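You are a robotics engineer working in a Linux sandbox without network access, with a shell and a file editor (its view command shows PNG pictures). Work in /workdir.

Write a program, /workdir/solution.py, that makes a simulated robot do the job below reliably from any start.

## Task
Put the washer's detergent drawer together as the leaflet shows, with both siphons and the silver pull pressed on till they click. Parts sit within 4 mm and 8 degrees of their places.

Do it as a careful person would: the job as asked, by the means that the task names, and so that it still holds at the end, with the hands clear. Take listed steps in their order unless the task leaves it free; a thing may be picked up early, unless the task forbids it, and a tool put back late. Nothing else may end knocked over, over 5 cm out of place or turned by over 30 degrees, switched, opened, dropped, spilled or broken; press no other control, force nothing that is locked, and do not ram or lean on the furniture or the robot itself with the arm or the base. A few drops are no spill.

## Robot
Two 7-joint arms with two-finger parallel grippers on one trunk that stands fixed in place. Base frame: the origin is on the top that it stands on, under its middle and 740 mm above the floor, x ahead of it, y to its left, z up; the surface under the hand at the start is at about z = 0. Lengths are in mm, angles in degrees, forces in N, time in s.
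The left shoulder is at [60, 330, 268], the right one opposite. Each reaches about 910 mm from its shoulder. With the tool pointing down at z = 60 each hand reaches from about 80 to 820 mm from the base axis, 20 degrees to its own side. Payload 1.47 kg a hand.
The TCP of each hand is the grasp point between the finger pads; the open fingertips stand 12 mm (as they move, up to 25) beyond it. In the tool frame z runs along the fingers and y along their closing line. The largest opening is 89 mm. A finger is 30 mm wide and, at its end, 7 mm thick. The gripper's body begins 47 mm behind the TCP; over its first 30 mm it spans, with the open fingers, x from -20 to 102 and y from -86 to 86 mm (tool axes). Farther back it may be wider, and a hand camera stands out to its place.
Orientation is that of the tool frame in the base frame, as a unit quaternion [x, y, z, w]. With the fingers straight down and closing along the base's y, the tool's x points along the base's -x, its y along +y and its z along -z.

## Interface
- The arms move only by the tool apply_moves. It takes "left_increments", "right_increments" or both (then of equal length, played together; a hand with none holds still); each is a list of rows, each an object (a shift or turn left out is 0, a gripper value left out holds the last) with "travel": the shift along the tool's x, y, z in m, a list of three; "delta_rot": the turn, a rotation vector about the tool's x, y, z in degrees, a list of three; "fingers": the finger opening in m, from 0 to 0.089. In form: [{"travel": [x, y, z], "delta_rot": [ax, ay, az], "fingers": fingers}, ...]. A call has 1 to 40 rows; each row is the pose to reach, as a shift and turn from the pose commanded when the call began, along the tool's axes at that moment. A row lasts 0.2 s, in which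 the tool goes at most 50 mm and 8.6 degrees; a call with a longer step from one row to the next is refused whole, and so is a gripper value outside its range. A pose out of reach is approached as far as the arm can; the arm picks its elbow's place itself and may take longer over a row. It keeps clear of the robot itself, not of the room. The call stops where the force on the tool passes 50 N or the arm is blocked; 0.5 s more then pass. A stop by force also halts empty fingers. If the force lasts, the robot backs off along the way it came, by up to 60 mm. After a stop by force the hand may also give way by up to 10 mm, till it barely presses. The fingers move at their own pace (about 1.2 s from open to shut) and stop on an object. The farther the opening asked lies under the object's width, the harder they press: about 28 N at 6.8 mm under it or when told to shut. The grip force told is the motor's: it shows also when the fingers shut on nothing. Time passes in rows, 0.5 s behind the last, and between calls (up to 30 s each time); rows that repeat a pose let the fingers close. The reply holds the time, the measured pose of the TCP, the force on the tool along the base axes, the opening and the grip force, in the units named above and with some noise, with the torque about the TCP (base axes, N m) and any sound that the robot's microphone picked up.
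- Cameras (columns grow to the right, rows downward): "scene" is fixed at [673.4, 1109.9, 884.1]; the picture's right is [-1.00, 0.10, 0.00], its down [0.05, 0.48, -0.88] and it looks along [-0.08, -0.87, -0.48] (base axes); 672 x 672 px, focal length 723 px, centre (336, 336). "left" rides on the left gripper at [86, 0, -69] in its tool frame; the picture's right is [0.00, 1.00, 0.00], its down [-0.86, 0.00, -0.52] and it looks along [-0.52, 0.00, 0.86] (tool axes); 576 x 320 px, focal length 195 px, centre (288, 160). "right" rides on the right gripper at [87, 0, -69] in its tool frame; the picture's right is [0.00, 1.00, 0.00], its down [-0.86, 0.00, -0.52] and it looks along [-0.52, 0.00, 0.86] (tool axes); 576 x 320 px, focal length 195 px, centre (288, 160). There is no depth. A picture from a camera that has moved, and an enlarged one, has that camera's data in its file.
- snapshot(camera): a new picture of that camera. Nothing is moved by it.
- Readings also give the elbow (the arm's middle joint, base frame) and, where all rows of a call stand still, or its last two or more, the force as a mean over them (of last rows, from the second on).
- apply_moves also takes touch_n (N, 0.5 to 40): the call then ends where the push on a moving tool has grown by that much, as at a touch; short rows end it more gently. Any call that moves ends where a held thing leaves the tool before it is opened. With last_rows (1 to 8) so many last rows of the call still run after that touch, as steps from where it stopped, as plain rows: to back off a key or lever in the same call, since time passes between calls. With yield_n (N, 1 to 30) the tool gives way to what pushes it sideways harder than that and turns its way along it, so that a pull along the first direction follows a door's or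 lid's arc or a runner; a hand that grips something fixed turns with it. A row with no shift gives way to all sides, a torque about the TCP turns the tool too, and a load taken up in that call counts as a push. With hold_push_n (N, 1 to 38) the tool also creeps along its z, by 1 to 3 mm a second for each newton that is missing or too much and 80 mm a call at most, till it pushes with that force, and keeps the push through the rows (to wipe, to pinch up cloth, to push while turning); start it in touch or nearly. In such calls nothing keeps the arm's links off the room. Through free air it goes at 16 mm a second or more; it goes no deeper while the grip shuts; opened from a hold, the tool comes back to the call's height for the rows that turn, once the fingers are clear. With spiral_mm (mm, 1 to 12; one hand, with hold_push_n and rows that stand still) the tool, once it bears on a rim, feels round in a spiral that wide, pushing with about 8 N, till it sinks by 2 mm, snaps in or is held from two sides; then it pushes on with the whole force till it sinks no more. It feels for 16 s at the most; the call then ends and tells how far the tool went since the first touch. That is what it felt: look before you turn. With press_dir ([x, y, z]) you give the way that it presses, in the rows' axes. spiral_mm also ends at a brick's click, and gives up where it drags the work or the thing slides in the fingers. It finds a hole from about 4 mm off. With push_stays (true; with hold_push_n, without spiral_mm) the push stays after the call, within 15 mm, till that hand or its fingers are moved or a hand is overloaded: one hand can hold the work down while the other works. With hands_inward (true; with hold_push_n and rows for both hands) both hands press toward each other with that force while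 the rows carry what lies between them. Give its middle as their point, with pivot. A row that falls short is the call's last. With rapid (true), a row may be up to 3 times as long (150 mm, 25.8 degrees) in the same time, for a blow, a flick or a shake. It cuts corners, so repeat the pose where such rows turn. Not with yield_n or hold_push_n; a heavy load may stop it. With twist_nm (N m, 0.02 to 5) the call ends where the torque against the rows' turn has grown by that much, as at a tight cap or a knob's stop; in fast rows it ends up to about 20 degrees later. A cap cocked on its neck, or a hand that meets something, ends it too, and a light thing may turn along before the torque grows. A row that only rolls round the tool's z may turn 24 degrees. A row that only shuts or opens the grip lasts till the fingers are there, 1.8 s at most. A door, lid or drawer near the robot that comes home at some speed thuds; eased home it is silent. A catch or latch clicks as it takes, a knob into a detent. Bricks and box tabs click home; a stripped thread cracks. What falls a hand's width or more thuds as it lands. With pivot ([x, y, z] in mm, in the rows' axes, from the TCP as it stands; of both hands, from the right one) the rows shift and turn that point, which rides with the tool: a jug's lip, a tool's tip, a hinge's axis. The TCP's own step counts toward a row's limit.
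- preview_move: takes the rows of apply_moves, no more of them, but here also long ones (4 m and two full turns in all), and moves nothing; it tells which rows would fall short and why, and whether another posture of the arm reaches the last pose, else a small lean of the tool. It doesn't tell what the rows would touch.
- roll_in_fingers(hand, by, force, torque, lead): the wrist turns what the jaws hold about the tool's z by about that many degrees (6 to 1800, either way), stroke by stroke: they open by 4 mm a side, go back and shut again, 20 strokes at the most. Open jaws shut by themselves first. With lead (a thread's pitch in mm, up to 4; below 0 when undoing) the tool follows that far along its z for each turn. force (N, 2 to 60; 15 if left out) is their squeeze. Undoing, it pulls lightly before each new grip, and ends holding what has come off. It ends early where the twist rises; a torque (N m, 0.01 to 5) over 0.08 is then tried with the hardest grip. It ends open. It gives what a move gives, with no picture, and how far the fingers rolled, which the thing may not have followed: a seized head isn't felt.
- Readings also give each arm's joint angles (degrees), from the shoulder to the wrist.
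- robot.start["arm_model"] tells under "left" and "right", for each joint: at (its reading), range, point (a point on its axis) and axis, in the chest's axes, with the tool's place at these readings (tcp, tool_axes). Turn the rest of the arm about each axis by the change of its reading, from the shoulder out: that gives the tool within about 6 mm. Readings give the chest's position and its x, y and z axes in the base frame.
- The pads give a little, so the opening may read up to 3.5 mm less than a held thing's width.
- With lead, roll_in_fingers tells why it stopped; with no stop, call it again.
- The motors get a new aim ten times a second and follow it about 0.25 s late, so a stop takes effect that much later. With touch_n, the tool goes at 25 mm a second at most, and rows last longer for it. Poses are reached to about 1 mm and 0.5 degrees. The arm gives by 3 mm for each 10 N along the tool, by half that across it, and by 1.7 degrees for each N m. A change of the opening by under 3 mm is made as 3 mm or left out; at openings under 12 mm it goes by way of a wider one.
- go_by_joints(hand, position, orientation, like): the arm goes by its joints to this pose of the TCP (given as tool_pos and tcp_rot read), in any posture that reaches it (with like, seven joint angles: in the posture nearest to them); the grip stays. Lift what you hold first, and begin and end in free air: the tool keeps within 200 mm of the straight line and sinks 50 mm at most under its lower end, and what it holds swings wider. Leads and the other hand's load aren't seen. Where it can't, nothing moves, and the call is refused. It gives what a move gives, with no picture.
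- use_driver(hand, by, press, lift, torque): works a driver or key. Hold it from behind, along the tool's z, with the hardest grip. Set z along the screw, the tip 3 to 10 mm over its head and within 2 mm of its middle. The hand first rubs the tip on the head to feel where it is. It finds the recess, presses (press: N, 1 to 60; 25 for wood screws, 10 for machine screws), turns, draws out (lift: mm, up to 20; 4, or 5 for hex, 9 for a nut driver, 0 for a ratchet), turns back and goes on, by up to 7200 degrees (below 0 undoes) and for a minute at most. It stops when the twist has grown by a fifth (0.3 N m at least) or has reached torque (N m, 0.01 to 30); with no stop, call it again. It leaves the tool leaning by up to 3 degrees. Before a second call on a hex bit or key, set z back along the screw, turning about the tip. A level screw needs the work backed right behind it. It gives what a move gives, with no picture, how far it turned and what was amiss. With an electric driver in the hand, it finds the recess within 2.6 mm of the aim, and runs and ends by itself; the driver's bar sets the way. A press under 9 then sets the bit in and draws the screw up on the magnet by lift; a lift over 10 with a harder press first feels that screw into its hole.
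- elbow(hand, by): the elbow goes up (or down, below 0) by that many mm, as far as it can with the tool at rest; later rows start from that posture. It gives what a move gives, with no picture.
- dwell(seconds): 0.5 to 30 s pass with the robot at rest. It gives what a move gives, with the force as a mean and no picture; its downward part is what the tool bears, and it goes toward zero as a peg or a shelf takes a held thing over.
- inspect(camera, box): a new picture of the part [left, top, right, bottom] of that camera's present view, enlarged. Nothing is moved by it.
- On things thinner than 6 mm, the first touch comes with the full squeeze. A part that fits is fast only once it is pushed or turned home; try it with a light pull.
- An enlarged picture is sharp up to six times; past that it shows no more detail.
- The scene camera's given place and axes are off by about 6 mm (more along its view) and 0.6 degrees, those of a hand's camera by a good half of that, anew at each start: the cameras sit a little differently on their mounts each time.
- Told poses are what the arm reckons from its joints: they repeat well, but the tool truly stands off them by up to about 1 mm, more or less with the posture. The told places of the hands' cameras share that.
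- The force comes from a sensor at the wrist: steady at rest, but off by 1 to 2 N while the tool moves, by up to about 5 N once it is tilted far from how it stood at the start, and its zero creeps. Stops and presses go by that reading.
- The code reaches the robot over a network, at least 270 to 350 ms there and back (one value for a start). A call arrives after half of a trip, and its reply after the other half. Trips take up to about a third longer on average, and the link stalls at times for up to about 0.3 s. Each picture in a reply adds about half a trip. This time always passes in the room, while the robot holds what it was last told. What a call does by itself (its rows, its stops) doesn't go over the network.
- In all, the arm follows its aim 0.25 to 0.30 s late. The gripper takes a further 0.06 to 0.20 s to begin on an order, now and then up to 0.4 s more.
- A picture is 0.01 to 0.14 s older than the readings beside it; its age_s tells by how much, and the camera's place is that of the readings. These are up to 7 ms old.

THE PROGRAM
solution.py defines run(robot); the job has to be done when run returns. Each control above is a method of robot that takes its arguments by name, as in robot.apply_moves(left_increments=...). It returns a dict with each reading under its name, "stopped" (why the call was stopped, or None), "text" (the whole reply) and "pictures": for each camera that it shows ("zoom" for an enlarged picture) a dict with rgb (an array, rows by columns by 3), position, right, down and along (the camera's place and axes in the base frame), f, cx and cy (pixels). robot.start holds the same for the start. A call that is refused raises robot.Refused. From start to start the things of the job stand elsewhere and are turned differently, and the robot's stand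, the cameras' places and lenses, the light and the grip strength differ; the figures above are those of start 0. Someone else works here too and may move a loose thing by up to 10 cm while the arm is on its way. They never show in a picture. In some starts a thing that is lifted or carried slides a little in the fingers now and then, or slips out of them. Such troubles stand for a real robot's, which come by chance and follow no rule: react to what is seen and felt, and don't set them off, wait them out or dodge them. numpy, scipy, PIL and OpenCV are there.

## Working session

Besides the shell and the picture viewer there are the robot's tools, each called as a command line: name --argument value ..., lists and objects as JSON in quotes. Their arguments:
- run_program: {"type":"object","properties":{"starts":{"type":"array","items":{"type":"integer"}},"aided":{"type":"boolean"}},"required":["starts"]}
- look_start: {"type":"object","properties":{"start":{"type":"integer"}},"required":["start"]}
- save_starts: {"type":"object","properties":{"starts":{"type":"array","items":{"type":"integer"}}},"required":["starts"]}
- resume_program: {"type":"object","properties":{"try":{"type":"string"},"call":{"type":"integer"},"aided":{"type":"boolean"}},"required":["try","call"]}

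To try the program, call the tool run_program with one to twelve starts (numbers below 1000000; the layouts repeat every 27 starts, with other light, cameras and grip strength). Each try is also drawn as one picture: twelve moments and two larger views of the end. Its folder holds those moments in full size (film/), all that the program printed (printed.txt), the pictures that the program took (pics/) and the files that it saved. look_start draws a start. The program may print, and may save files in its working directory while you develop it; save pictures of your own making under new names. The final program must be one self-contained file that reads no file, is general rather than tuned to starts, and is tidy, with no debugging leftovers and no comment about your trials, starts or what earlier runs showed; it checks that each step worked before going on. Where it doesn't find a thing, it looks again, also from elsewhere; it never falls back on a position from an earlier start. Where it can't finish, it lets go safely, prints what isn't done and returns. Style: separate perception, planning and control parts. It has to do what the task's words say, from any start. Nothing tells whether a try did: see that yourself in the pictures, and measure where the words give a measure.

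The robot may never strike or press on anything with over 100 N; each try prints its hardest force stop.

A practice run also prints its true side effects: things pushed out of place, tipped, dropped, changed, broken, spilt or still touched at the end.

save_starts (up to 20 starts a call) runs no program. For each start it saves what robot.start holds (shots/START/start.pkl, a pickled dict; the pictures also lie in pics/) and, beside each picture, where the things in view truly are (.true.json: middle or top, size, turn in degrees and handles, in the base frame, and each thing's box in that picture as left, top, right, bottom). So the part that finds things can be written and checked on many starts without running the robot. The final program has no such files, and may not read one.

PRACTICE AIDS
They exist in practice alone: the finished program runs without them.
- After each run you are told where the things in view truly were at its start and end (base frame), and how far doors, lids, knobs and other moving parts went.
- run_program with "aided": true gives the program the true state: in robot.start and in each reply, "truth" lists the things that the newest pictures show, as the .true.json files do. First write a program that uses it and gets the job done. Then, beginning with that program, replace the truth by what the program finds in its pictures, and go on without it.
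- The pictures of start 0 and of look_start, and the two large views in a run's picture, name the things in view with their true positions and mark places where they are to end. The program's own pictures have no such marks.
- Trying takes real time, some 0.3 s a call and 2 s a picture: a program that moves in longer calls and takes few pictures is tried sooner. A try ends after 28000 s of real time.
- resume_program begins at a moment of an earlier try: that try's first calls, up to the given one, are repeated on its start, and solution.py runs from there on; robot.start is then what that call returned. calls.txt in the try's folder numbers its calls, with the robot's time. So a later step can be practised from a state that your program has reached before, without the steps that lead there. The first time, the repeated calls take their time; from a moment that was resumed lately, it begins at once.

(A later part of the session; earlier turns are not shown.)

```bash
cd /workdir; cat src/vision.py src/scene.py
```

```text
# ======================================================================================================================
# Perception
# ======================================================================================================================
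FAINT_EDGE = 0.04
# How far a guessed pose may be off, in shifts and turns: of a camera's mount, of a part, of a thing flat on the table.
MOUNT_PLAY = (5, 5, 5, 0.5, 0.5, 0.5)
LOOSE = (8, 8, 8, 12, 12, 12)
FLAT = (8, 8, 0.3, 0.1, 0.1, 5)
BASE_PLAY = (1.2, 1.2, 0.4, 0.1, 0.1, 0.5)
# Hue, its spread, and the saturations at which a colour begins and is full.
HUES = {"pink": (20, 20, 0.08, 0.2), "purple": (68, 18, 0.1, 0.25), "blue": (138, 22, 0.15, 0.3),
        "teal": (190, 16, 0.15, 0.3), "green": (232, 16, 0.15, 0.35), "yellow": (277, 9, 0.25, 0.5),
        "orange": (298, 12, 0.45, 0.75), "wood": (300, 20, 0.08, 0.18)}


def _ramp(value, zero, one):
    return np.clip((value - zero) / (one - zero), 0, 1)


class View:
    """A picture from a hand's camera, whose told place is corrected by that hand's `mount`."""

    def __init__(self, picture, hand):
        self.hand, self.tool = hand, hand.tool
        self.gripper = Thing("gripper", gripper_shape(round(hand.width)), "dark", pose=hand.tool)
        self.loads = [replace(hand.part)] if hand.part else []
        self.f, self.centre = picture["f"], np.array([picture["cx"], picture["cy"]]) - 0.5
        axes = np.array([picture["right"], picture["down"], picture["along"]]).T
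        self.told = pose(picture["position"], Rotation.from_matrix(axes).as_matrix())
        self.rgb, self.size = picture["rgb"], np.array(picture["rgb"].shape[1::-1])
        self._masked_with = self._clear = None

    @property
    def camera(self):
        return self.told @ self.hand.mount

    def project(self, points):
        q = apply(inverse(self.camera), points)
        return self.centre + self.f * q[..., :2] / np.maximum(q[..., 2:], 8)

    def grain(self, point):
        """The size of a pixel at this point."""
        return max(apply(inverse(self.camera), point)[2], 40) / self.f

    def silhouette(self, solids, at, margin):
        mask = np.zeros(self.size[::-1], np.uint8)
        for solid in solids:
            corners = np.clip(self.project(apply(at, solid.skin(400.0))), -9000, 9000)
            hull = cv2.convexHull(corners.round().astype(np.int32))
            cv2.fillConvexPoly(mask, hull, 1)
            cv2.polylines(mask, [hull], True, 1, 1 + 2 * int(margin))
        return mask > 0

    @property
    def clear(self):
        """Where the gripper doesn't cover the picture."""
        if self._masked_with is not self.hand.mount:
            covered = self.silhouette(self.gripper.shape.solids, self.tool, 2 + self.f / 100)
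            self._masked_with, self._clear = self.hand.mount, ~covered
        return self._clear

    def tones(self):
        return np.log(cv2.GaussianBlur(self.rgb.astype(np.float32), (0, 0), 0.8) + 20)

    def chroma(self):
        """Red and blue against green."""
        return self.tones[..., ::2] - self.tones[..., 1:2]

    def likeness(self, colour):
        """How well each pixel has a colour, from 0 to 1."""
        red, blue = cv2.split(self.chroma() - self.hand.white)
        saturation, hue = cv2.cartToPolar(red, blue, angleInDegrees=True)
        if colour in HUES:
            middle, spread, faint, full = HUES[colour]
            return _ramp(np.abs((hue - middle + 180) % 360 - 180), 1.5 * spread, spread) * _ramp(saturation, faint, full)
        light = self.tones[..., 1] - np.percentile(self.tones[::4, ::4, 1], 60)
        if colour == "dark":
            return _ramp(light, -0.3, -0.9) * _ramp(saturation, 0.6, 0.3)
        return _ramp(saturation, 0.28, 0.14) * _ramp(light, -0.6, 0.3)

    def grain_lines(self):
        """Each pixel's edge as a vector of twice its angle, so that clutter cancels out in a blur."""
        gx, gy = (cv2.Sobel(self.tones, cv2.CV_32F, *order, scale=1 / 8) for order in ((1, 0), (0, 1)))
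        xx, yy, xy = (cv2.transform(a * b, np.ones((1, 3))) for a, b in ((gx, gx), (gy, gy), (gx, gy)))
        return np.dstack([xx - yy, 2 * xy]) / (xx + yy + (2 * FAINT_EDGE) ** 2)[..., None]

    def shows(self, points):
        """Which points lie in the picture and clear of the gripper; at the fingers they may be in front of it."""
        pixels, local = self.project(points), apply(inverse(self.tool), points)
        x, y = np.clip(pixels.round(), 0, self.size - 1).astype(int).T
        clear = self.clear[y, x]
        doubtful = ~clear & (np.abs(local) < (70, 100, 75)).all(axis=1)
        if doubtful.any():
            eye = apply(inverse(self.tool), self.camera[:3, 3])
            clear[doubtful] = ~self.gripper.shape.pierced(eye, local[doubtful] + 1.5 * (X + Z))
            clear[doubtful] &= ~self.gripper.shape.pierced(eye, local[doubtful] - 1.5 * (X + Z))
        return clear & ((pixels > 2) & (pixels < self.size - 3)).all(axis=1)


def _sample(image, pixels):
    return cv2.remap(image, pixels.astype(np.float32), None, cv2.INTER_LINEAR, borderMode=cv2.BORDER_REPLICATE)


@dataclass
class Match:
    """Points on a thing's edges, the picture's normals to them, and how far off and how plain the picture's edges are."""
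    view: View
    points: np.ndarray
    normals: np.ndarray
    offsets: np.ndarray
    strengths: np.ndarray
    outline: np.ndarray


def match_edges(view, shape, at, reach, others):
    """Looks for the picture's edges within about `reach` mm of those that the shape would show at this pose."""
    eye = view.camera[:3, 3]
    points, tangents, outward, outline, _ = shape.visible_edges(apply(inverse(at), eye))
    keep = view.shows(apply(at, points))
    for other in (*others, *view.loads):
        if keep.any() and other.shape is not shape:
            local = inverse(other.pose)
            keep[keep] = ~other.shape.pierced(apply(local, eye), apply(local @ at, points[keep]))
    if not keep.any():
        return None
    points, tangents, outward = apply(at, points[keep]), tangents[keep] @ at[:3, :3].T, outward[keep] @ at[:3, :3].T
    pixels = view.project(points)
    along = unit(view.project(points + 0.1 * tangents) - pixels)
    normals = along[:, ::-1] * (1, -1)
    normals *= np.sign(((view.project(points + 0.1 * outward) - pixels) * normals).sum(1))[:, None]
    sigma = max(reach / view.grain(points.mean(axis=0)), 1.0)
    steps = np.arange(-int(2.5 * sigma + 3), int(2.5 * sigma + 3) + 1)
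    lines = pixels[:, None] + steps[:, None] * normals[:, None]
    profiles = sum(_sample(view.tones, lines + k * along[:, None]) for k in (-2.5, 0, 2.5)) / 3
    slope, steps = np.linalg.norm(profiles[:, 2:] - profiles[:, :-2], axis=2) / 2, steps[1:-1]
    peaks = np.zeros_like(slope)
    peaks[:, 1:-1] = slope[:, 1:-1] * ((slope[:, 1:-1] >= slope[:, 2:]) & (slope[:, 1:-1] > slope[:, :-2]))
    plain = peaks ** 2 / (peaks ** 2 + FAINT_EDGE ** 2)
    best = np.clip((np.sqrt(plain * peaks / (peaks + 0.2)) * np.exp(-0.5 * (steps / sigma) ** 2)).argmax(axis=1), 1, len(steps) - 2)
    rows = np.arange(len(best))
    a, b, c = (slope[rows, best + k] for k in (-1, 0, 1))
    offsets = steps[best] + np.clip(0.5 * (a - c) / np.minimum(a - 2 * b + c, -1e-6), -1, 1)
    return Match(view, points, normals, offsets, plain[rows, best], outline[keep])


def _jacobians(match, pivot):
    """How the edge points move along their normals (in pixels) with a twist of the thing, and of the camera."""
    camera = match.view.camera
    q = apply(inverse(camera), match.points)
    n = match.normals
    g = np.c_[n, -(n * q[:, :2]).sum(1) / q[:, 2]] * match.view.f / q[:, 2:]
    world = g @ camera[:3, :3].T
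    return np.c_[world, np.radians(cross(match.points - pivot, world))], -np.c_[g, np.radians(cross(q, g))]


def _solve(jacobian, offsets, weights, noise, stiffness, pull):
    """The step that best explains the offsets, with little heed to those far off, against a Gaussian prior."""
    step = np.zeros(len(pull))
    for _ in range(5):
        heed = weights / (1 + ((offsets - jacobian @ step) / noise) ** 2) ** 2 / noise ** 2
        step = np.linalg.solve(jacobian.T @ (jacobian * heed[:, None]) + stiffness,
                               jacobian.T @ (heed * offsets) + stiffness @ pull)
    return step


def fit(shape, guess, views, play, reaches, others=(), axes=np.eye(3), hands=(), trust=np.inf):
    """Moves a shape from a guessed pose onto the pictures' edges, and corrects the mounts of `hands` along with it.

    `play` tells how far the guess may be off, in shifts and turns along `axes`. A picture counts as no more than
    `trust` separate measurements.
    """
    at, centre = guess, pose(shape.middle)
    frame = np.kron(np.eye(2), axes)
    stiffness = np.diag(np.r_[np.zeros(6), np.tile(1 / np.array(MOUNT_PLAY) ** 2, len(hands))])
    stiffness[:6, :6] = frame @ np.diag(1 / np.array(play, float) ** 2) @ frame.T
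    for reach in reaches:
        matches = [m for m in (match_edges(view, shape, at, reach, others) for view in views) if m]
        if not matches:
            break
        pivot, rows, noise = apply(at, shape.middle), [], []
        for m in matches:
            by_thing, by_camera = _jacobians(m, pivot)
            rows.append(np.hstack([by_thing] + [by_camera * (hand is m.view.hand) for hand in hands]))
            noise.append(np.full(len(by_thing), np.hypot(0.8 * reach / m.view.grain(pivot), 0.7)))
        pull = np.concatenate([twist_between(at @ centre, guess @ centre)]
                              + [twist_between(np.eye(4), inverse(hand.mount)) for hand in hands])
        weights = np.concatenate([m.strengths * min(0.3, trust / (m.strengths.sum() + 1)) for m in matches])
        step = _solve(np.vstack(rows), np.concatenate([m.offsets for m in matches]), weights, np.concatenate(noise),
                      stiffness, pull)
        at = nudged(at @ centre, step[:6]) @ inverse(centre)
        for hand, twist in zip(hands, step[6:].reshape(-1, 6)):
            hand.mount = hand.mount @ nudged(np.eye(4), twist)
    return at


def support(shape, at, views, others=(), reach=0.5):
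    """The share of the shape's edges in view that the pictures bear out, and how many samples were in view."""
    hits, weights = 0.0, 0.0
    for view in views:
        m = match_edges(view, shape, at, reach, others)
        if m:
            sigma = np.hypot(reach / view.grain(m.points.mean(axis=0)), 0.6)
            weight = np.where(m.outline, 1.0, 0.5)
            hits += (weight * m.strengths * np.exp(-0.5 * (m.offsets / sigma) ** 2)).sum()
            weights += weight.sum()
    return hits / (weights + 5), weights


class Probe:
    """Scores many poses of a thing at once, by blurred maps of the pictures' edges and of the thing's colour."""

    def __init__(self, thing, views, others):
        self.thing, self.views, self.maps = thing, views, {}
        shape = thing.shape
        seen = np.zeros(len(shape.edges))
        for rest, (a, b) in itertools.product(thing.rests, ((0, 0.1), (1, 0.3), (-1, -0.3), (0.3, -1), (-0.3, 1))):
            seen[shape.visible_edges(shape.middle + 900 * rest.T @ (0.7 * a, 0.7 * b, 1))[4]] += 1
        rng = np.random.default_rng(0)
        e = shape.edges[np.argsort(rng.random(len(seen)) ** (1 / (seen + 1e-6)))[-int(70 + shape.radius):]]
        tangents, n1, n2, self.sides = e[:, 3:6], e[:, 6:9], e[:, 9:12], e[:, 13].astype(np.float32)
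        points = e[:, :3] + 0.7 * e[:, 12:13] * (n1 + n2) * (self.sides == 0)[:, None]
        bulge = ((shape.skin @ unit(n1 + n2).T).max(axis=0) - (points * unit(n1 + n2)).sum(1))
        self.on_hull = ((bulge < 4) | (self.sides != 0)).astype(np.float32)
        self.limbs = (e[:, 12] * self.sides).astype(np.float32)
        self.points = np.c_[points, np.ones(len(e))].T.astype(np.float32)
        self.lines = np.c_[cross(points, tangents), tangents].T.astype(np.float32)
        self.faces = [np.c_[n, -(n * points).sum(1)].T.astype(np.float32) for n in (n1, n2, cross(n1 + n2, tangents))]
        body = shape.skin[rng.choice(len(shape.skin), 24)]
        self.body = np.c_[shape.middle + 0.9 * (body - shape.middle), np.ones(24)].T.astype(np.float32)
        self.layers = []
        for view in views:
            free = view.clear.copy()
            for other in (*others, *view.loads):
                free &= ~view.silhouette(other.shape.solids, other.pose, 1)
            layers = np.dstack([view.grain_lines(), view.likeness(thing.colour), np.ones(free.shape, np.float32)])
            self.layers.append(layers * free[..., None])

    def _blurred(self, k, sigma):
        """Edge vectors with the colour's gradient; colour with openness; and the maps' shrinkage."""
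        sigma = 1.3 ** round(np.log(max(sigma, 1.0)) / np.log(1.3))
        if (k, sigma) not in self.maps:
            shrink = 2 ** int(np.clip(np.log2(sigma / 1.5), 0, 4))
            small = cv2.resize(self.layers[k], None, fx=1 / shrink, fy=1 / shrink, interpolation=cv2.INTER_AREA)
            small = cv2.GaussianBlur(small, (0, 0), sigma / shrink)
            lines = small[..., :2] * max(1.0, 0.7 * sigma)
            lines /= np.maximum(np.linalg.norm(lines, axis=2, keepdims=True), 1)
            colour = small[..., 2] / np.maximum(small[..., 3], 0.05)
            slope = [-2.5 * sigma / shrink * g * small[..., 3] for g in np.gradient(colour)[::-1]]
            self.maps[k, sigma] = np.dstack([lines] + slope).astype(np.float32), small[..., 2:].copy(), shrink
        return self.maps[k, sigma]

    def _pixels(self, view, q, shrink):
        scale = view.f / shrink / np.maximum(q[:, 2], 30)
        cx, cy = ((view.centre + 0.5) / shrink - 0.5).tolist()
        return q[:, 0] * scale + cx, q[:, 1] * scale + cy, scale

    def _view_sums(self, k, poses, blur):
        view = self.views[k]
        local = (inverse(view.camera) @ poses)[:, :3].astype(np.float32)
        rot, shift = local[..., :3], local[..., 3]
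        lines, colours, shrink = self._blurred(k, blur * view.f / max(np.median(shift[:, 2]), 60))
        x, y, scale = self._pixels(view, (local.reshape(-1, 4) @ self.points).reshape(len(poses), 3, -1), shrink)
        skew = cross(shift[:, None], rot.transpose(0, 2, 1)).transpose(0, 2, 1)
        nx, ny = (np.c_[rot[:, i], skew[:, i]] @ self.lines for i in (0, 1))
        norm = 1 / (np.hypot(nx, ny) + 1e-3)
        nx, ny = nx * norm, ny * norm
        eye = np.c_[-np.einsum("nij,ni->nj", rot, shift), np.ones(len(poses), np.float32)]
        f1, f2, outward = (eye @ face for face in self.faces)
        limb = self.sides != 0
        x, y = x + nx * self.limbs * scale, y + ny * self.limbs * scale
        found = cv2.remap(lines, x, y, cv2.INTER_LINEAR)
        free = cv2.remap(colours, x, y, cv2.INTER_LINEAR)[..., 1]
        shown, rim = limb | (f1 > 0) | (f2 > 0), (limb | (f1 * f2 < 0)) * self.on_hull
        agree = (found[..., 0] * (nx * nx - ny * ny) + found[..., 1] * 2 * nx * ny) * shown
        contrast = (found[..., 2] * nx + found[..., 3] * ny) * np.where(limb, self.sides, np.sign(outward)) * rim
        x, y, _ = self._pixels(view, (local.reshape(-1, 4) @ self.body).reshape(len(poses), 3, -1), shrink)
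        fill = cv2.remap(colours, x, y, cv2.INTER_LINEAR)
        return np.array([[a.mean(axis=1) for a in sums] for sums in (
            (agree, contrast, fill[..., 0]), (free * shown + 0.07, free * rim + 0.03, fill[..., 1] + 0.1))])

    def scores(self, poses, blur):
        sums = np.zeros((2, 3, len(poses)))
        middles = poses[:, :3, :3] @ self.thing.shape.middle + poses[:, :3, 3]
        for k, view in enumerate(self.views):
            beyond = (np.abs(view.project(middles) - view.size / 2) - view.size / 2).max(axis=1)
            shown = np.flatnonzero(beyond < 0.5 * self.thing.shape.radius * view.f / 300)
            for rows in np.array_split(shown, len(shown) // 1500 + 1) if len(shown) else ():
                sums[..., rows] += self._view_sums(k, poses[rows], blur)
        heed = (0.8, 0.1, 0.1) if self.thing.colour == "silver" else (0.45, 0.3, 0.25)
        return heed @ (sums[0] / (sums[1] + np.array([0.3, 0.12, 0.5])[:, None]))

    def interest(self, points):
        """How much of the thing's colour, with edges to it, shows around each point."""
        total, seen = np.zeros(len(points)), np.full(len(points), 0.5)
        for view, layers in zip(self.views, self.layers):
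            near = cv2.dilate(layers[..., 2].copy(), np.ones((3, 3), np.uint8))
            marks = np.dstack([np.hypot(layers[..., 0], layers[..., 1]) * near, layers[..., 3]])
            pixels = view.project(points)
            inside = view.shows(points)
            if inside.any():
                size = 3 + int(1.6 * self.thing.shape.radius / view.grain(points[inside].mean(axis=0)))
                x, y = pixels[inside].astype(int).T
                marks = cv2.blur(marks, (size, size))[y, x]
                total[inside] += marks[:, 0]
                seen[inside] += marks[:, 1]
        return total / seen

    def climb(self, poses, blur, freedoms):
        """One step uphill for each pose, in those of its shifts and turns that are free."""
        middle, rows = self.thing.shape.middle, np.arange(len(poses))
        stride = 0.6 * blur * np.repeat([1, np.degrees(1.4 / self.thing.shape.radius)], 3)

        def moved(steps):
            twists = steps * stride
            out = np.repeat(poses[:, None], steps.shape[1], axis=1)
            spins = Rotation.from_rotvec(twists[..., 3:].reshape(-1, 3), degrees=True).as_matrix()
            out[..., :3, :3] = spins.reshape(len(poses), -1, 3, 3) @ out[..., :3, :3]
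            out[..., :3, 3] += twists[..., :3] + (poses[:, None, :3, :3] - out[..., :3, :3]) @ middle
            return out, self.scores(out.reshape(-1, 4, 4), blur).reshape(len(poses), -1)

        axes = np.eye(6)[list(freedoms)]
        near, near_scores = moved(np.tile(np.vstack([axes, -axes]), (len(poses), 1, 1)))
        uphill = unit((near_scores[:, :len(axes)] - near_scores[:, len(axes):]) @ axes)
        far, far_scores = moved(uphill[:, None] * np.array([0, 0.5, 1.2, 2.2])[:, None])
        scores = np.c_[near_scores, far_scores]
        best = scores.argmax(axis=1)
        return np.concatenate([near, far], axis=1)[rows, best], scores[rows, best]


def _distinct(thing, poses, scores, apart, count):
    """The best poses that differ from each other in place or turn."""
    order = np.argsort(-scores)[:4000]
    poses, kept = poses[order], []
    middles = poses[:, :3, :3] @ thing.shape.middle + poses[:, :3, 3]
    while len(poses) and len(kept) < count:
        kept.append(poses[0])
        axis, roll = poses[:, :3, 2] @ poses[0, :3, 2], poses[:, :3, 0] @ poses[0, :3, 0]
        roll = roll if thing.twins == 1 else np.abs(roll) if thing.twins == 2 else axis
        other = (np.linalg.norm(middles - middles[0], axis=1) > apart) | (np.minimum(axis, roll) < 0.92)
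        poses, middles = poses[other], middles[other]
    return np.array(kept)


def _laid(thing, at, floors):
    """The pose eased into the nearest way of lying, on each of the floors."""
    rot = thing.eased(at)
    level = pose(apply(at, thing.shape.middle) - rot @ thing.shape.middle, rot)
    lowest = apply(level, thing.shape.skin)[:, 2].min()
    return [shifted(level, (floor - lowest) * Z) for floor in floors if abs(floor - lowest) < 7]


def _sunk(points, known):
    """How deep the points reach into the table or a board."""
    floor = np.zeros(len(points))
    for board in (t for t in known if t.colour == "wood"):
        floor[(np.abs(apply(inverse(board.pose), points)[:, :2]) < board.shape.high[:2] - 4).all(axis=1)] = BOARD_TOP
    return (floor - points[:, 2]).max()


def search(thing, views, centre, radius, known, floors=(5,), hints=()):
    """The pose of a thing within `radius` of `centre` that the pictures bear out best, and its support."""
    shape, loose = thing.shape, isinstance(thing, Part)
    lookalikes = [t for t in known
                  if t.name == "leaflet" or t.colour == thing.colour or {t.colour, thing.colour} == {"white", "silver"}]
    probe = Probe(thing, views, lookalikes)
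    blur = float(np.clip(shape.radius / 7, 4, 14))
    span = np.arange(-radius, radius + 1, 1.4 * blur)
    cells = np.array([(x, y, z) for x in span for y in span for z in floors if np.hypot(x, y) <= radius])
    cells[:, :2] += centre[:2]
    interest = probe.interest(cells + shape.middle[2] * Z)
    cells = cells[np.argsort(-interest)[:min(2500, max(1, (interest >= 0.4 * interest.max()).sum()))]]
    starts = []
    for rest in thing.rests:
        sweep = 360 / thing.twins if abs(rest[2, 2]) > 0.99 else 360
        lift = ((shape.middle - shape.skin) @ rest[2]).max()
        for yaw in np.arange(0, sweep, np.degrees(1.4 * blur / shape.radius)):
            poses = np.tile(pose(rot=turn(Z, yaw) @ rest), (len(cells), 1, 1))
            poses[:, :3, 3] = cells + lift * Z - poses[0, :3, :3] @ shape.middle
            starts.append(poses)
    starts = np.concatenate(starts)
    poses = _distinct(thing, starts, probe.scores(starts, blur), 2.2 * blur, 48)
    for shrink, count in ((1, 48), (0.7, 32), (0.5, 20), (0.35, 14), (0.22, 10 if loose else 5)):
        for _ in range(3):
            poses, scores = probe.climb(poses, shrink * blur, range(6) if loose else (0, 1, 5))
        poses = _distinct(thing, poses, scores, blur, count)

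    def tried(guess, reaches):
        at = fit(shape, guess, views, LOOSE if loose else FLAT, reaches, known)
        share, count = support(shape, at, views, known)
        likely = 0.12 * (at[2, 2] > 0.98) - max(_sunk(apply(at, shape.skin), known) - 2.5, 0) / 20
        return (share + probe.scores(at[None], 1.5)[0]) * (count + 1) ** 0.1 + loose * likely, at, share

    results = sorted((tried(guess, (2, 1.4, 1, 0.7, 0.5)) for guess in [*poses, *hints]), key=lambda r: -r[0])
    if loose:
        results += [tried(guess, (1, 0.7, 0.5, 0.4)) for r in results[:3] for guess in _laid(thing, r[1], (0, BOARD_TOP))]
    DEBUG[:] = sorted(results, key=lambda r: -r[0])  # dev
    return max(results, key=lambda r: r[0])[1:]
DEBUG = []  # dev


class Scene:
    """What is known of where the things are."""

    def __init__(self):
        self.shell, (self.leaflet, *self.boards), self.parts = drawer()

    def known(self, *but):
        """The things that have been found and aren't in a hand."""
        things = self.leaflet, *self.boards, self.shell, *(part for part in self.parts if not part.held)
        return [thing for thing in things if thing.pose is not None and thing not in but]

    def put(self, thing, at):
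        """Notes a thing's pose; what is fitted to it goes along."""
        for part in self.parts:
            if part.fitted and part.base is thing:
                self.put(part, at @ inverse(thing.pose) @ part.pose)
        thing.pose = at


def refit(shape, guess, view, play, others, axes=np.eye(3)):
    """A well-known pose as one more picture corrects it, and its support."""
    at = fit(shape, guess, [view], play, (2, 2, 1.4, 1, 0.7, 0.5, 0.4), others, axes, trust=30)
    return at, support(shape, at, [view], others, 0.4)[0]


def fit_held(part, view, hold, others):
    """How the part sits in the fingers, where it can have slid and swung; with its support."""
    tool = view.tool
    pads, guess = tool @ pose((0, 0, fingertip(10) - 6)), tool @ inverse(hold)
    best = refit(part.shape, guess, view, (1, 0.3, 1, 0.5, 1.5, 0.5), others, tool[:3, :3])
    bar = best[1] + 0.12
    for x, z, swing in itertools.product((0, -4, 4, -9, 9), (0, -4, 4, 9), (0, -8, 8)) if best[1] < 0.62 else ():
        slid = pads @ pose((x, 0, z), turn(Y, swing)) @ inverse(pads) @ guess
        at, share = refit(part.shape, slid, view, (3, 0.3, 3, 0.5, 5, 0.5), others, tool[:3, :3])
        if (score := share - np.linalg.norm([x, z, swing / 2]) / 200) > bar:
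            best, bar = (at, share), score
    return inverse(best[0]) @ tool, best[1]
```

```bash
cd /workdir; cat src/kin.py src/room.py src/grasp.py
```

```text
# ======================================================================================================================
# Planning
# ======================================================================================================================
def _spin(axis, angles):
    """Rotation matrices about the y (1) or z (2) axis for an array of angles in radians."""
    i, j = (axis + 1) % 3, (axis + 2) % 3
    out = np.zeros(np.shape(angles) + (3, 3))
    out[..., axis, axis] = 1
    out[..., i, i] = out[..., j, j] = np.cos(angles)
    out[..., j, i] = np.sin(angles)
    out[..., i, j] = -out[..., j, i]
    return out


class Arm:
    """Kinematics of one arm, whose joints turn about z, y, z, y, z, y, z when it stands straight up."""
    BALL_RADII = np.array([80, 80, 85, 65, 62, 60, 60, 68, 60, 52, 58, 58])

    def __init__(self, model, chest):
        points, axes = np.array(model["point"] + [model["tcp"]]), unit(model["axis"])
        tool = np.array(model["tool_axes"]).T
        for j, reading in enumerate(model["at"]):
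            undo = turn(axes[j], -reading)
            points[j + 1:] = (points[j + 1:] - points[j]) @ undo.T + points[j]
            axes[j + 1:], tool = axes[j + 1:] @ undo.T, undo @ tool
        self.signs, self.tool = np.round(axes.sum(axis=1)), np.round(tool)
        self.shoulder = points[0] + chest
        self.upper, self.fore, self.hand = points[3] - points[0], points[4] - points[3], points[7] - points[4]
        self.limits = np.array(model["range"]).T

    def forward(self, postures):
        """Tool poses and the centres of the balls that wrap the links, for an array of postures."""
        q = np.radians(postures) * self.signs
        r3 = _spin(2, q[..., 0]) @ _spin(1, q[..., 1]) @ _spin(2, q[..., 2])
        r4 = r3 @ _spin(1, q[..., 3])
        r6 = r4 @ _spin(2, q[..., 4]) @ _spin(1, q[..., 5])
        elbow = self.shoulder + r3 @ self.upper
        wrist = elbow + r4 @ self.fore
        tools = np.tile(np.eye(4), q.shape[:-1] + (1, 1))
        tools[..., :3, :3], tools[..., :3, 3] = r6 @ _spin(2, q[..., 6]) @ self.tool, wrist + r6 @ self.hand
        balls = [self.shoulder + (elbow - self.shoulder) * s for s in (0.3, 0.65, 1)]
        balls += [wrist - r4[..., 2] * back for back in (280, 210, 140, 70, 0)]
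        balls += [tools[..., :3, 3] - tools[..., :3, 2] * back for back in (260, 205, 140, 85)]
        return tools, np.stack(balls, axis=-2)

    def housing(self, postures):
        """Points on the shoulder's housing, which stands out to the inner side."""
        q = np.radians(postures) * self.signs
        ring = _spin(1, np.radians(np.arange(0, 360, 30))) @ (47 * X)
        points = np.vstack([ring + (0, y * self.signs[0], z) for y in (45, 70, 90, 110, 128) for z in (0, 60, 120)])
        return self.shoulder + points @ (_spin(2, q[..., 0]) @ _spin(1, q[..., 1])).swapaxes(-1, -2)

    def inverse(self, tool, spare=6.0):
        """All postures (sampled over the last joint) that reach a tool pose and keep `spare` off the joints' ends."""
        q7 = np.radians(np.arange(-174, 175, 3.0))
        r6 = tool[:3, :3] @ self.tool.T @ _spin(2, -q7)
        wrist = tool[:3, 3] - self.shoulder - r6 @ self.hand
        a, b = np.linalg.norm(self.upper), np.linalg.norm(self.fore)
        found = []
        with np.errstate(invalid="ignore"):
            bend = np.arccos(((wrist ** 2).sum(1) - a * a - b * b) / (2 * a * b))
            q4 = bend + np.arctan2(*self.upper[::2]) - np.arctan2(*self.fore[::2])
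            w4 = _spin(1, -q4) @ self.upper + self.fore
            w6 = np.einsum("nji,nj->ni", r6, wrist)
            for branch, flip in itertools.product((-1, 1), repeat=2):
                q6 = branch * np.arccos(w4[:, 2] / np.hypot(w6[:, 0], w6[:, 2])) - np.arctan2(w6[:, 0], w6[:, 2])
                u = np.einsum("nij,nj->ni", _spin(1, q6), w6)
                q5 = np.arctan2(0, w4[:, 0]) - np.arctan2(u[:, 1], u[:, 0])
                r3 = r6 @ _spin(1, -q6) @ _spin(2, -q5) @ _spin(1, -q4)
                q1 = np.arctan2(flip * r3[:, 1, 2], flip * r3[:, 0, 2])
                q3 = np.arctan2(flip * r3[:, 2, 1], -flip * r3[:, 2, 0])
                found.append(np.c_[q1, flip * np.arccos(r3[:, 2, 2]), q3, q4, q5, q6, q7])
            q = (np.degrees(np.vstack(found)) * self.signs + 180) % 360 - 180
            return q[((q > self.limits[0] + spare) & (q < self.limits[1] - spare)).all(axis=1)]


TRAVEL_HEIGHT = 84  # over every part, wherever it may have been put


class Terrain:
    """A height map of things, which are thereby solid down to the table, and copies of it widened by margins."""
    MARGINS = (0, 1, 2, 3, 5, 8, 12, 18, 26)
    CORNER, SIZE = np.array([-150, -800]), np.array([1200, 1600])

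    def __init__(self, things):
        top = np.zeros(self.SIZE, np.float32)
        for thing in things:
            for solid in thing.shape.solids:
                self._draw(top, solid, thing.pose)
        self.maps = {0: top}
        for inner, outer in zip(self.MARGINS, self.MARGINS[1:]):
            disc = cv2.getStructuringElement(cv2.MORPH_ELLIPSE, (2 * (outer - inner) + 1,) * 2)
            self.maps[outer] = cv2.dilate(self.maps[inner], disc)

    def _draw(self, top, solid, at):
        cells = self._cells(apply(at, solid.skin(400.0)))
        low, high = np.maximum(np.min(cells, axis=1) - 2, 0), np.minimum(np.max(cells, axis=1) + 3, self.SIZE)
        x, y = np.ogrid[low[0]:high[0], low[1]:high[1]]
        normals, offsets = solid.planes()
        normals = normals @ at[:3, :3].T
        above, below = np.inf, -np.inf
        for normal, offset in zip(normals, offsets + normals @ at[:3, 3]):
            room = offset - normal[0] * (x + self.CORNER[0]) - normal[1] * (y + self.CORNER[1])
            if normal[2] >= 0:
                above = np.minimum(above, room / (normal[2] + 1e-9))
            else:
                below = np.maximum(below, room / normal[2])
        patch = top[low[0]:high[0], low[1]:high[1]]
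        np.maximum(patch, np.where(above > below, above, 0), out=patch)

    def _cells(self, points):
        return tuple(np.clip((points[..., k] - self.CORNER[k] + 0.5).astype(int), 0, self.SIZE[k] - 1) for k in (0, 1))

    def height(self, points, margin=0):
        return self.maps[margin][self._cells(points)]

    def headroom(self, points, margin=0):
        """The least height of the points over what lies within the margin around them."""
        return (points[..., 2] - self.height(points, margin)).min(axis=-1)

    def leeway(self, points):
        """The widest margin that the points keep sideways, or 0 if they touch something."""
        cells, kept = self._cells(points), 0
        for margin in self.MARGINS[1:6]:
            if (points[:, 2] - self.maps[margin][cells]).min() < 1.5:
                break
            kept = margin
        return kept


class Reach:
    """Where one arm can go among the things, the robot's columns and the other arm, which is parked."""
    UNDERSIDE = unit([v for v in itertools.product((-1, 0, 1), (-1, 0, 1), (-1, 0)) if any(v)])

    def __init__(self, hand, other, terrain):
        self.hand, self.arm, self.terrain = hand, hand.arm, terrain
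        # Till the tall leaflet has been found, the shoulder's housing is kept turned away from the table.
        self.least_turn = -180 if terrain.maps[0].max() > 200 else 20
        columns = [np.r_[h.arm.shoulder[:2], z] for h in (hand, other) for z in (30, 110, 190, 270)]
        self.balls = np.vstack([columns, other.arm.forward(other.home)[1]])
        self.radii = np.r_[np.full(len(columns), 70), Arm.BALL_RADII]

    def clearance(self, postures):
        """How far the links of each posture keep from the things and from the rest of the robot."""
        balls, housing = self.arm.forward(postures)[1], self.arm.housing(postures)
        margins = Terrain.MARGINS[::-1]
        shoulder = np.select([self.terrain.headroom(housing, m) > 3 for m in margins], [1.5 * m for m in margins], -9)
        underside = Arm.BALL_RADII[:9, None, None] * self.UNDERSIDE
        underside[:2, :, 2] *= 0.75  # the upper arm is wider than it is thick
        gaps = np.linalg.norm(balls[:, :, None] - self.balls, axis=-1) - Arm.BALL_RADII[:, None] - self.radii
        gaps[:, :5, :4] = np.inf
        links = self.terrain.headroom(balls[:, :9, None] + underside, 18).min(axis=1)
        return np.min([shoulder, links, gaps.min(axis=(1, 2))], axis=0)

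    def off_robot(self, points):
        return (np.linalg.norm(points[..., None, :] - self.balls, axis=-1) > self.radii + 5).all()

    def posture(self, tool, near=None):
        """The best free posture for a tool pose, and its cost: with the elbow up, or else close to `near`."""
        q = self.arm.inverse(tool, 10.0 if near is None else 4.0)
        q = q[(q[:, 0] > self.least_turn) & (np.abs(q[:, 2]) < 95) & (q[:, 3] > 12) & (q[:, 3] < 160)]
        if not len(q) or not self.off_robot(apply(tool, hand_skin(FULL_OPENING)[::12])):
            return None, np.inf
        if near is None:
            balls = self.arm.forward(q)[1]
            line, elbow = unit(balls[:, 7] - self.arm.shoulder), balls[:, 2] - self.arm.shoulder
            side = unit(cross(Z, line))
            swivel = np.degrees(np.arctan2((elbow * side).sum(1), (elbow * cross(line, side)).sum(1)))
            cost = (swivel / 20) ** 2 + (q[:, 2] / 90) ** 2 + (q[:, 4] / 110) ** 2 + np.abs(q - self.hand.joints).sum(axis=1) / 300
            cost += np.clip([np.abs(q[:, 6]) - 140, 35 - q[:, 3], 30 - q[:, 5]], 0, None).sum(axis=0) / 12
        else:
            cost = np.abs(q - near).max(axis=1) / 20
        best = np.argsort(cost)[:30]
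        room = self.clearance(q[best])
        cost = np.where((room > 8) & (cost[best] < 5), cost[best] + (near is None) * _ramp(room, 40, 0) * 3, np.inf)
        return (q[best[cost.argmin()]], cost.min()) if np.isfinite(cost.min()) else (None, np.inf)

    def sweep_clear(self, start, end, skin):
        """Whether the arm, and the points that ride with its tool, pass high and free from one posture to another."""
        path = np.linspace(start, end, int(np.abs(end - start).max() / 2) + 2)
        tools, room = self.arm.forward(path)[0], self.clearance(path)
        points = skin @ tools[:, :3, :3].transpose(0, 2, 1) + tools[:, None, :3, 3]
        return (points[..., 2].min() > TRAVEL_HEIGHT and (self.terrain.headroom(points, 18) > 12).all()
                and (room > min(5, room[0] - 2)).all() and self.off_robot(points[1:, ::8]))

    def routes(self, goal, posture, skin):
        """Free ways to a tool pose, lowest first: a pose to rise to, and the postures from there to above the goal."""
        here, joints = self.hand.tool, self.hand.joints
        for vias in ([], [self.hand.home]):
            for level in TRAVEL_HEIGHT + np.array([3, 12, 25, 50, 90, 140, 200, 260]):
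                risen, over = (shifted(t, max(0, level - apply(t, skin)[:, 2].min()) * Z) for t in (here, goal))
                start, strain = self.posture(risen, joints) if risen[2, 3] > here[2, 3] else (joints, 0)
                end, stretch = self.posture(over, posture)
                stops = [start] + vias + [end]
                if np.isfinite(strain + stretch) and all(self.sweep_clear(a, b, skin) for a, b in zip(stops, stops[1:])):
                    yield risen, stops[1:]


def tool_down(heading, pitch=0.0):
    """The tool pointing down with its camera facing `heading`; a pitch tips the fingers the way that it faces."""
    return turn(Z, heading) @ turn(Y, 180 - pitch)


def plan_view(reach, target, distance, earlier, skin, hiding, variety):
    """A tool pose and posture that show the target from another side than the earlier camera poses did.

    With a `variety` over 0 the camera is to be turned differently as well; below 0 the wrist is spared.
    """
    here, options = reach.hand.tool @ CAMERA, []
    for heading, pitch in itertools.product(range(0, 360, 30), (-30, -15, 0, 15, 30)):
        rot = tool_down(heading, pitch) @ CAMERA[:3, :3]
        for across, down, extra in itertools.product((-0.6, 0, 0.6), (-0.35, 0), (0, 60, 140)):
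            sight = rot @ unit([across, down, 1])
            if sight[2] > -0.66:
                continue
            fresh = min([np.linalg.norm(sight - unit(target - c[:3, 3])) + max(variety, 0) * np.linalg.norm(rot - c[:3, :3])
                         for c in earlier], default=-sight[2])
            score = min(fresh, 0.8 + 3 * max(variety, 0)) + min(variety, 0) * np.linalg.norm(rot - here[:3, :3])
            options.append((score - extra / 250 - abs(pitch) / 400, pose(target - (distance + extra) * sight, rot)))
    for _, camera in sorted(options, key=lambda option: -option[0]):
        tool = camera @ inverse(CAMERA)
        points = apply(tool, skin)
        if points[:, 2].min() > TRAVEL_HEIGHT + 3 and reach.terrain.headroom(points, 18) > 22 and not hiding(camera[:3, 3]):
            posture, cost = reach.posture(tool)
            if cost < 4:
                yield tool, posture


REGRIP = 8.0  # what setting a part down on the way costs, against steep tools, tight berths and strained postures


@dataclass
class Grip:
    """A way to hold a part: the tool's pose in the part's frame, and the part's width between the pads."""
    hold: np.ndarray
    width: float
    cost: float = 0.0


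@dataclass
class Goal:
    """A pose for a part, and the heights over it from which the part may be let go."""
    pose: np.ndarray
    cost: float = 0.0
    drops: tuple = (0,)
    is_seat: bool = False


@dataclass
class Berth:
    """Where the tool stands to take a part, to let it go or to push it."""
    tool: np.ndarray
    opening: float
    cost: float
    goal: Goal = None
    drop: float = 0.0
    posture: np.ndarray = None


@dataclass
class Transfer:
    reach: Reach
    grip: Grip
    taking: Berth
    leaving: Berth
    cost: float


def cheapest(options):
    return min(filter(None, options), key=lambda option: option.cost, default=None)


def lean(grip, at):
    """How far the tool leans when it holds a part that is in this pose."""
    return angle(at[:3, :3] @ grip.hold[:3, 2], -Z)


def grips(part):
    """The ways to take hold of a part from above as it lies."""
    rot, found = part.pose[:3, :3], []
    level = np.degrees(np.arctan2(-rot[2, 0], rot[2, 1]))
    spins = level + np.arange(0, 180, 15) if part.twins > 2 else [0]
    for pinch, spin, flip in itertools.product(part.pinches, spins, SIDES):
        closing = flip * turn(Z, spin) @ pinch.axis
        slope = abs(rot[2] @ closing)
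        for roll in np.arange(-180, 180, 7.5) if slope < 0.42 else ():
            ahead = turn(closing, roll) @ (-Y if pinch.axis[2] else -Z)
            tilt = angle(rot @ ahead, -Z)
            axes = np.c_[cross(closing, ahead), closing, ahead]
            for depth, aside in itertools.product(pinch.depths, (0, -6, 6, -11, 11)) if tilt < 63 else ():
                hold = pose(pinch.spot + axes @ (aside, 0, depth - fingertip(pinch.width)), axes)
                overlap = 0.6 * (max(pinch.depths) - depth) + (aside / 8) ** 2
                found.append(Grip(hold, pinch.width, pinch.cost + overlap + (tilt / 35) ** 2 + 6 * slope))
    return found


def roomiest(terrain, tool, width, fouls=lambda opening: False):
    """The berth with the opening that leaves the fingers most room, or None if they would touch something."""
    options = []
    for play in (8, 5, 3):
        opening = round(np.clip(width + 2 * play, 14, FULL_OPENING))
        room = min(play, terrain.leeway(apply(tool, np.vstack([hand_skin(opening), hand_skin(round(width), True)]))))
        if room and not fouls(opening):
            options.append(Berth(tool, opening, 6 / room))
            if room == play:
                break
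    return cheapest(options)


def reachable(reach, berth):
    """The berth with the arm's posture, if the arm gets there straight down from above."""
    posture, cost = reach.posture(berth.tool)
    if posture is None or reach.posture(shifted(berth.tool, 80 * Z), posture)[1] > 2.5:
        return None
    return replace(berth, posture=posture, cost=berth.cost + cost)


def plan_taking(reach, part, grip):
    def nearest(points):
        points = apply(grip.hold, points)
        return part.shape.distance(points[np.linalg.norm(points - part.shape.middle, axis=1) < part.shape.radius + 9]).min()

    berth = roomiest(reach.terrain, part.pose @ grip.hold, grip.width, lambda opening: nearest(hand_skin(opening)) < 1.5)
    return berth and nearest(hand_skin(round(grip.width + 3), True)) > 0.8 and reachable(reach, berth)


def plan_leaving(reach, grip, goals):
    """The best berth from which a part that is held in this grip comes to one of the goals."""
    lowest = apply(goals[0].pose @ grip.hold, hand_skin(round(grip.width)))[:, 2].min() if goals else 0
    berths = []
    for goal in goals[:300]:
        options = []
        for drop in (d for d in goal.drops if d + lowest > 1):
            if berth := roomiest(reach.terrain, shifted(goal.pose, drop * Z) @ grip.hold, grip.width):
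                options.append(replace(berth, goal=goal, drop=drop, cost=berth.cost + goal.cost + drop / 6))
                if berth.cost <= 2:
                    break
        berths += [cheapest(options)] if options else []
        if len(berths) > 40:
            break
    within_reach = filter(None, (reachable(reach, berth) for berth in sorted(berths, key=lambda b: b.cost)))
    return cheapest(itertools.islice(within_reach, 8))


def plan_transfer(reach, part, goals, steepness):
    """The best way to take a part to one of the goals; a tool that leans there by `steepness` costs one unit."""
    def least(grip):
        grazing = _ramp(unit(goals[0].pose[:3, :3] @ apply(grip.hold, CAMERA[:3, 3]))[2], 0.65, 0.3)
        return grip.cost + (lean(grip, goals[0].pose) / steepness) ** 2 + 2 * grazing

    best, tried = None, collections.Counter()
    for grip in sorted((g for g in grips(part) if lean(g, goals[0].pose) < 70), key=least) if goals else ():
        kind = grip.hold[:3, :3].round(2).tobytes(), grip.width
        if best and (least(grip) + 2 > best.cost or tried.total() > 30):
            break
        if tried[kind] < 3 and (taking := plan_taking(reach, part, grip)):
            tried[kind] += 1
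            if leaving := plan_leaving(reach, grip, goals):
                best = cheapest([best, Transfer(reach, grip, taking, leaving, least(grip) + taking.cost + leaving.cost)])
    return best


def seats(part):
    """The goals at which a part is fitted."""
    drops = tuple(range(0, max(int(part.lead_in) - 9, 1), 4))
    return [Goal(part.base.pose @ pose(part.seat, turn(Z, 360 * k / part.twins)), 0, drops, True) for k in range(part.twins)]


def misfit(part):
    """How far a part is from its seat: aside, above, and in its turn."""
    local = inverse(part.base.pose) @ part.pose
    x, y, z = apply(local, part.shape.middle) - part.shape.middle - part.seat
    spins = [0, 180][:part.twins] if part.twins < 3 else [yaw_of(local)]
    return np.hypot(x, y), z, min(gap(local, pose(rot=turn(Z, spin)))[1] for spin in spins)


def seated(part):
    aside, above, by = misfit(part)
    return aside < 2.5 and abs(above) < 2.8 and by < 5


def engaged(part):
    aside, above, by = misfit(part)
    return aside < 4 and -4 < above < max(part.lead_in - 2, 6) and by < 10


def free_spots(terrain, part, rest, boards):
    """Goals at which a part lies on a board in a given way, those with most room around them first."""
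    goals, shape = [], part.shape
    ring = 50 * unit([v for v in itertools.product((-1, 0, 1), (-1, 0, 1), (0,))])
    for yaw in range(0, 360, 30):
        rot = turn(Z, yaw) @ rest
        body = (shape.skin[::3] - shape.middle) @ rot.T
        lift = -((shape.skin - shape.middle) @ rot[2]).min()
        for board, x, y in itertools.product(boards, range(-75, 76, 25), range(-100, 101, 25)):
            middle = np.r_[apply(board.pose, (x, y, 0))[:2], BOARD_TOP + lift]
            if terrain.height(middle + 1.2 * body).min() > BOARD_TOP - 1 > terrain.height(middle + body, 12).max() - 2:
                crowding = np.abs(terrain.height(middle + ring, 26) - BOARD_TOP).mean() / 10
                way = np.linalg.norm(middle - part.pose[:3, 3])
                goals.append(Goal(pose(middle - rot @ shape.middle, rot), crowding + np.hypot(x, y) / 100 + way / 300))
    return sorted(goals, key=lambda goal: goal.cost)


def plan_setting_down(reach, part, grip, boards):
    """A berth from which a held part comes to lie on a board, in the way that leans the tool least."""
    rests = [rest @ turn(Z, 360 * k / part.twins) for rest in part.rests for k in range(part.twins)]
    for rest in sorted((r for r in rests if lean(grip, pose(rot=r)) < 70), key=lambda r: lean(grip, pose(rot=r)))[:3]:
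        if berth := plan_leaving(reach, grip, free_spots(reach.terrain, part, rest, boards)):
            return berth
    return None


def plan_for_either(reaches, part, goals, steepness):
    """The best transfer; the second arm is considered where the first has no easy one."""
    best = plan_transfer(reaches[0], part, goals, steepness)
    if best and best.cost - best.leaving.goal.cost < 6:
        return best
    second = plan_transfer(reaches[1], part, goals, steepness)
    return cheapest([best, second and replace(second, cost=second.cost + 2)])


def plan_uprighting(reaches, part, boards):
    """A transfer to the part's seat, or to stand it on a board where that would take too steep a tool."""
    direct = plan_for_either(reaches, part, seats(part), 30 if part.twins > 2 else 15)
    if (direct and direct.cost < REGRIP + 5) or part.pose[2, 2] > 0.9:
        return direct
    spots = [replace(goal, cost=goal.cost + REGRIP) for goal in free_spots(reaches[0].terrain, part, np.eye(3), boards)]
    return cheapest([direct, plan_for_either(reaches, part, spots, 30)])


def plan_step(reaches, part, boards):
    """The next transfer of a part; one that lies awkwardly is first laid where it can be taken up well."""
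    best, tried = plan_uprighting(reaches, part, boards), []
    if best and best.cost < 2 * REGRIP + 8:
        return best
    for goal in free_spots(reaches[0].terrain, part, part.eased(part.pose), boards):
        if len(tried) < 16 and all(distance > 90 or by > 40 for distance, by in (gap(goal.pose, t) for t in tried)):
            tried.append(goal.pose)
            now = plan_for_either(reaches, part, [goal], 30)
            if then := now and plan_uprighting(reaches, replace(part, pose=goal.pose), boards):
                best = cheapest([best, replace(now, cost=now.cost + then.cost + REGRIP)])
                if then.cost < REGRIP + 4:
                    break
    return best


def plan_poke(reach, tip, headings, path=(np.zeros(3),)):
    """The best berth for shut fingers that point down at a spot and go on by each of the path's shifts."""
    berths = []
    for heading in headings:
        tool = pose(tip + fingertip(0) * Z, tool_down(heading))
        room = min(reach.terrain.leeway(apply(shifted(tool, by), hand_skin(0))) for by in path)
        berths.append(room and reachable(reach, Berth(tool, 0, 6 / room)))
    return cheapest(berths)


def plan_toppling(reach, pull):
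    """A berth and a level push from there that tip the pull, which leans on its lip, over its front leg."""
    ahead, leg = unit(pull.pose[:3, 1] * (1, 1, 0)), apply(pull.pose, (0, -10.8, 0))
    push = 30 * ahead
    return plan_poke(reach, leg + 26 * Z - 28 * ahead, yaw_of(pull.pose) + np.array([0, 180]), (0 * push, push / 2, push)), push
```

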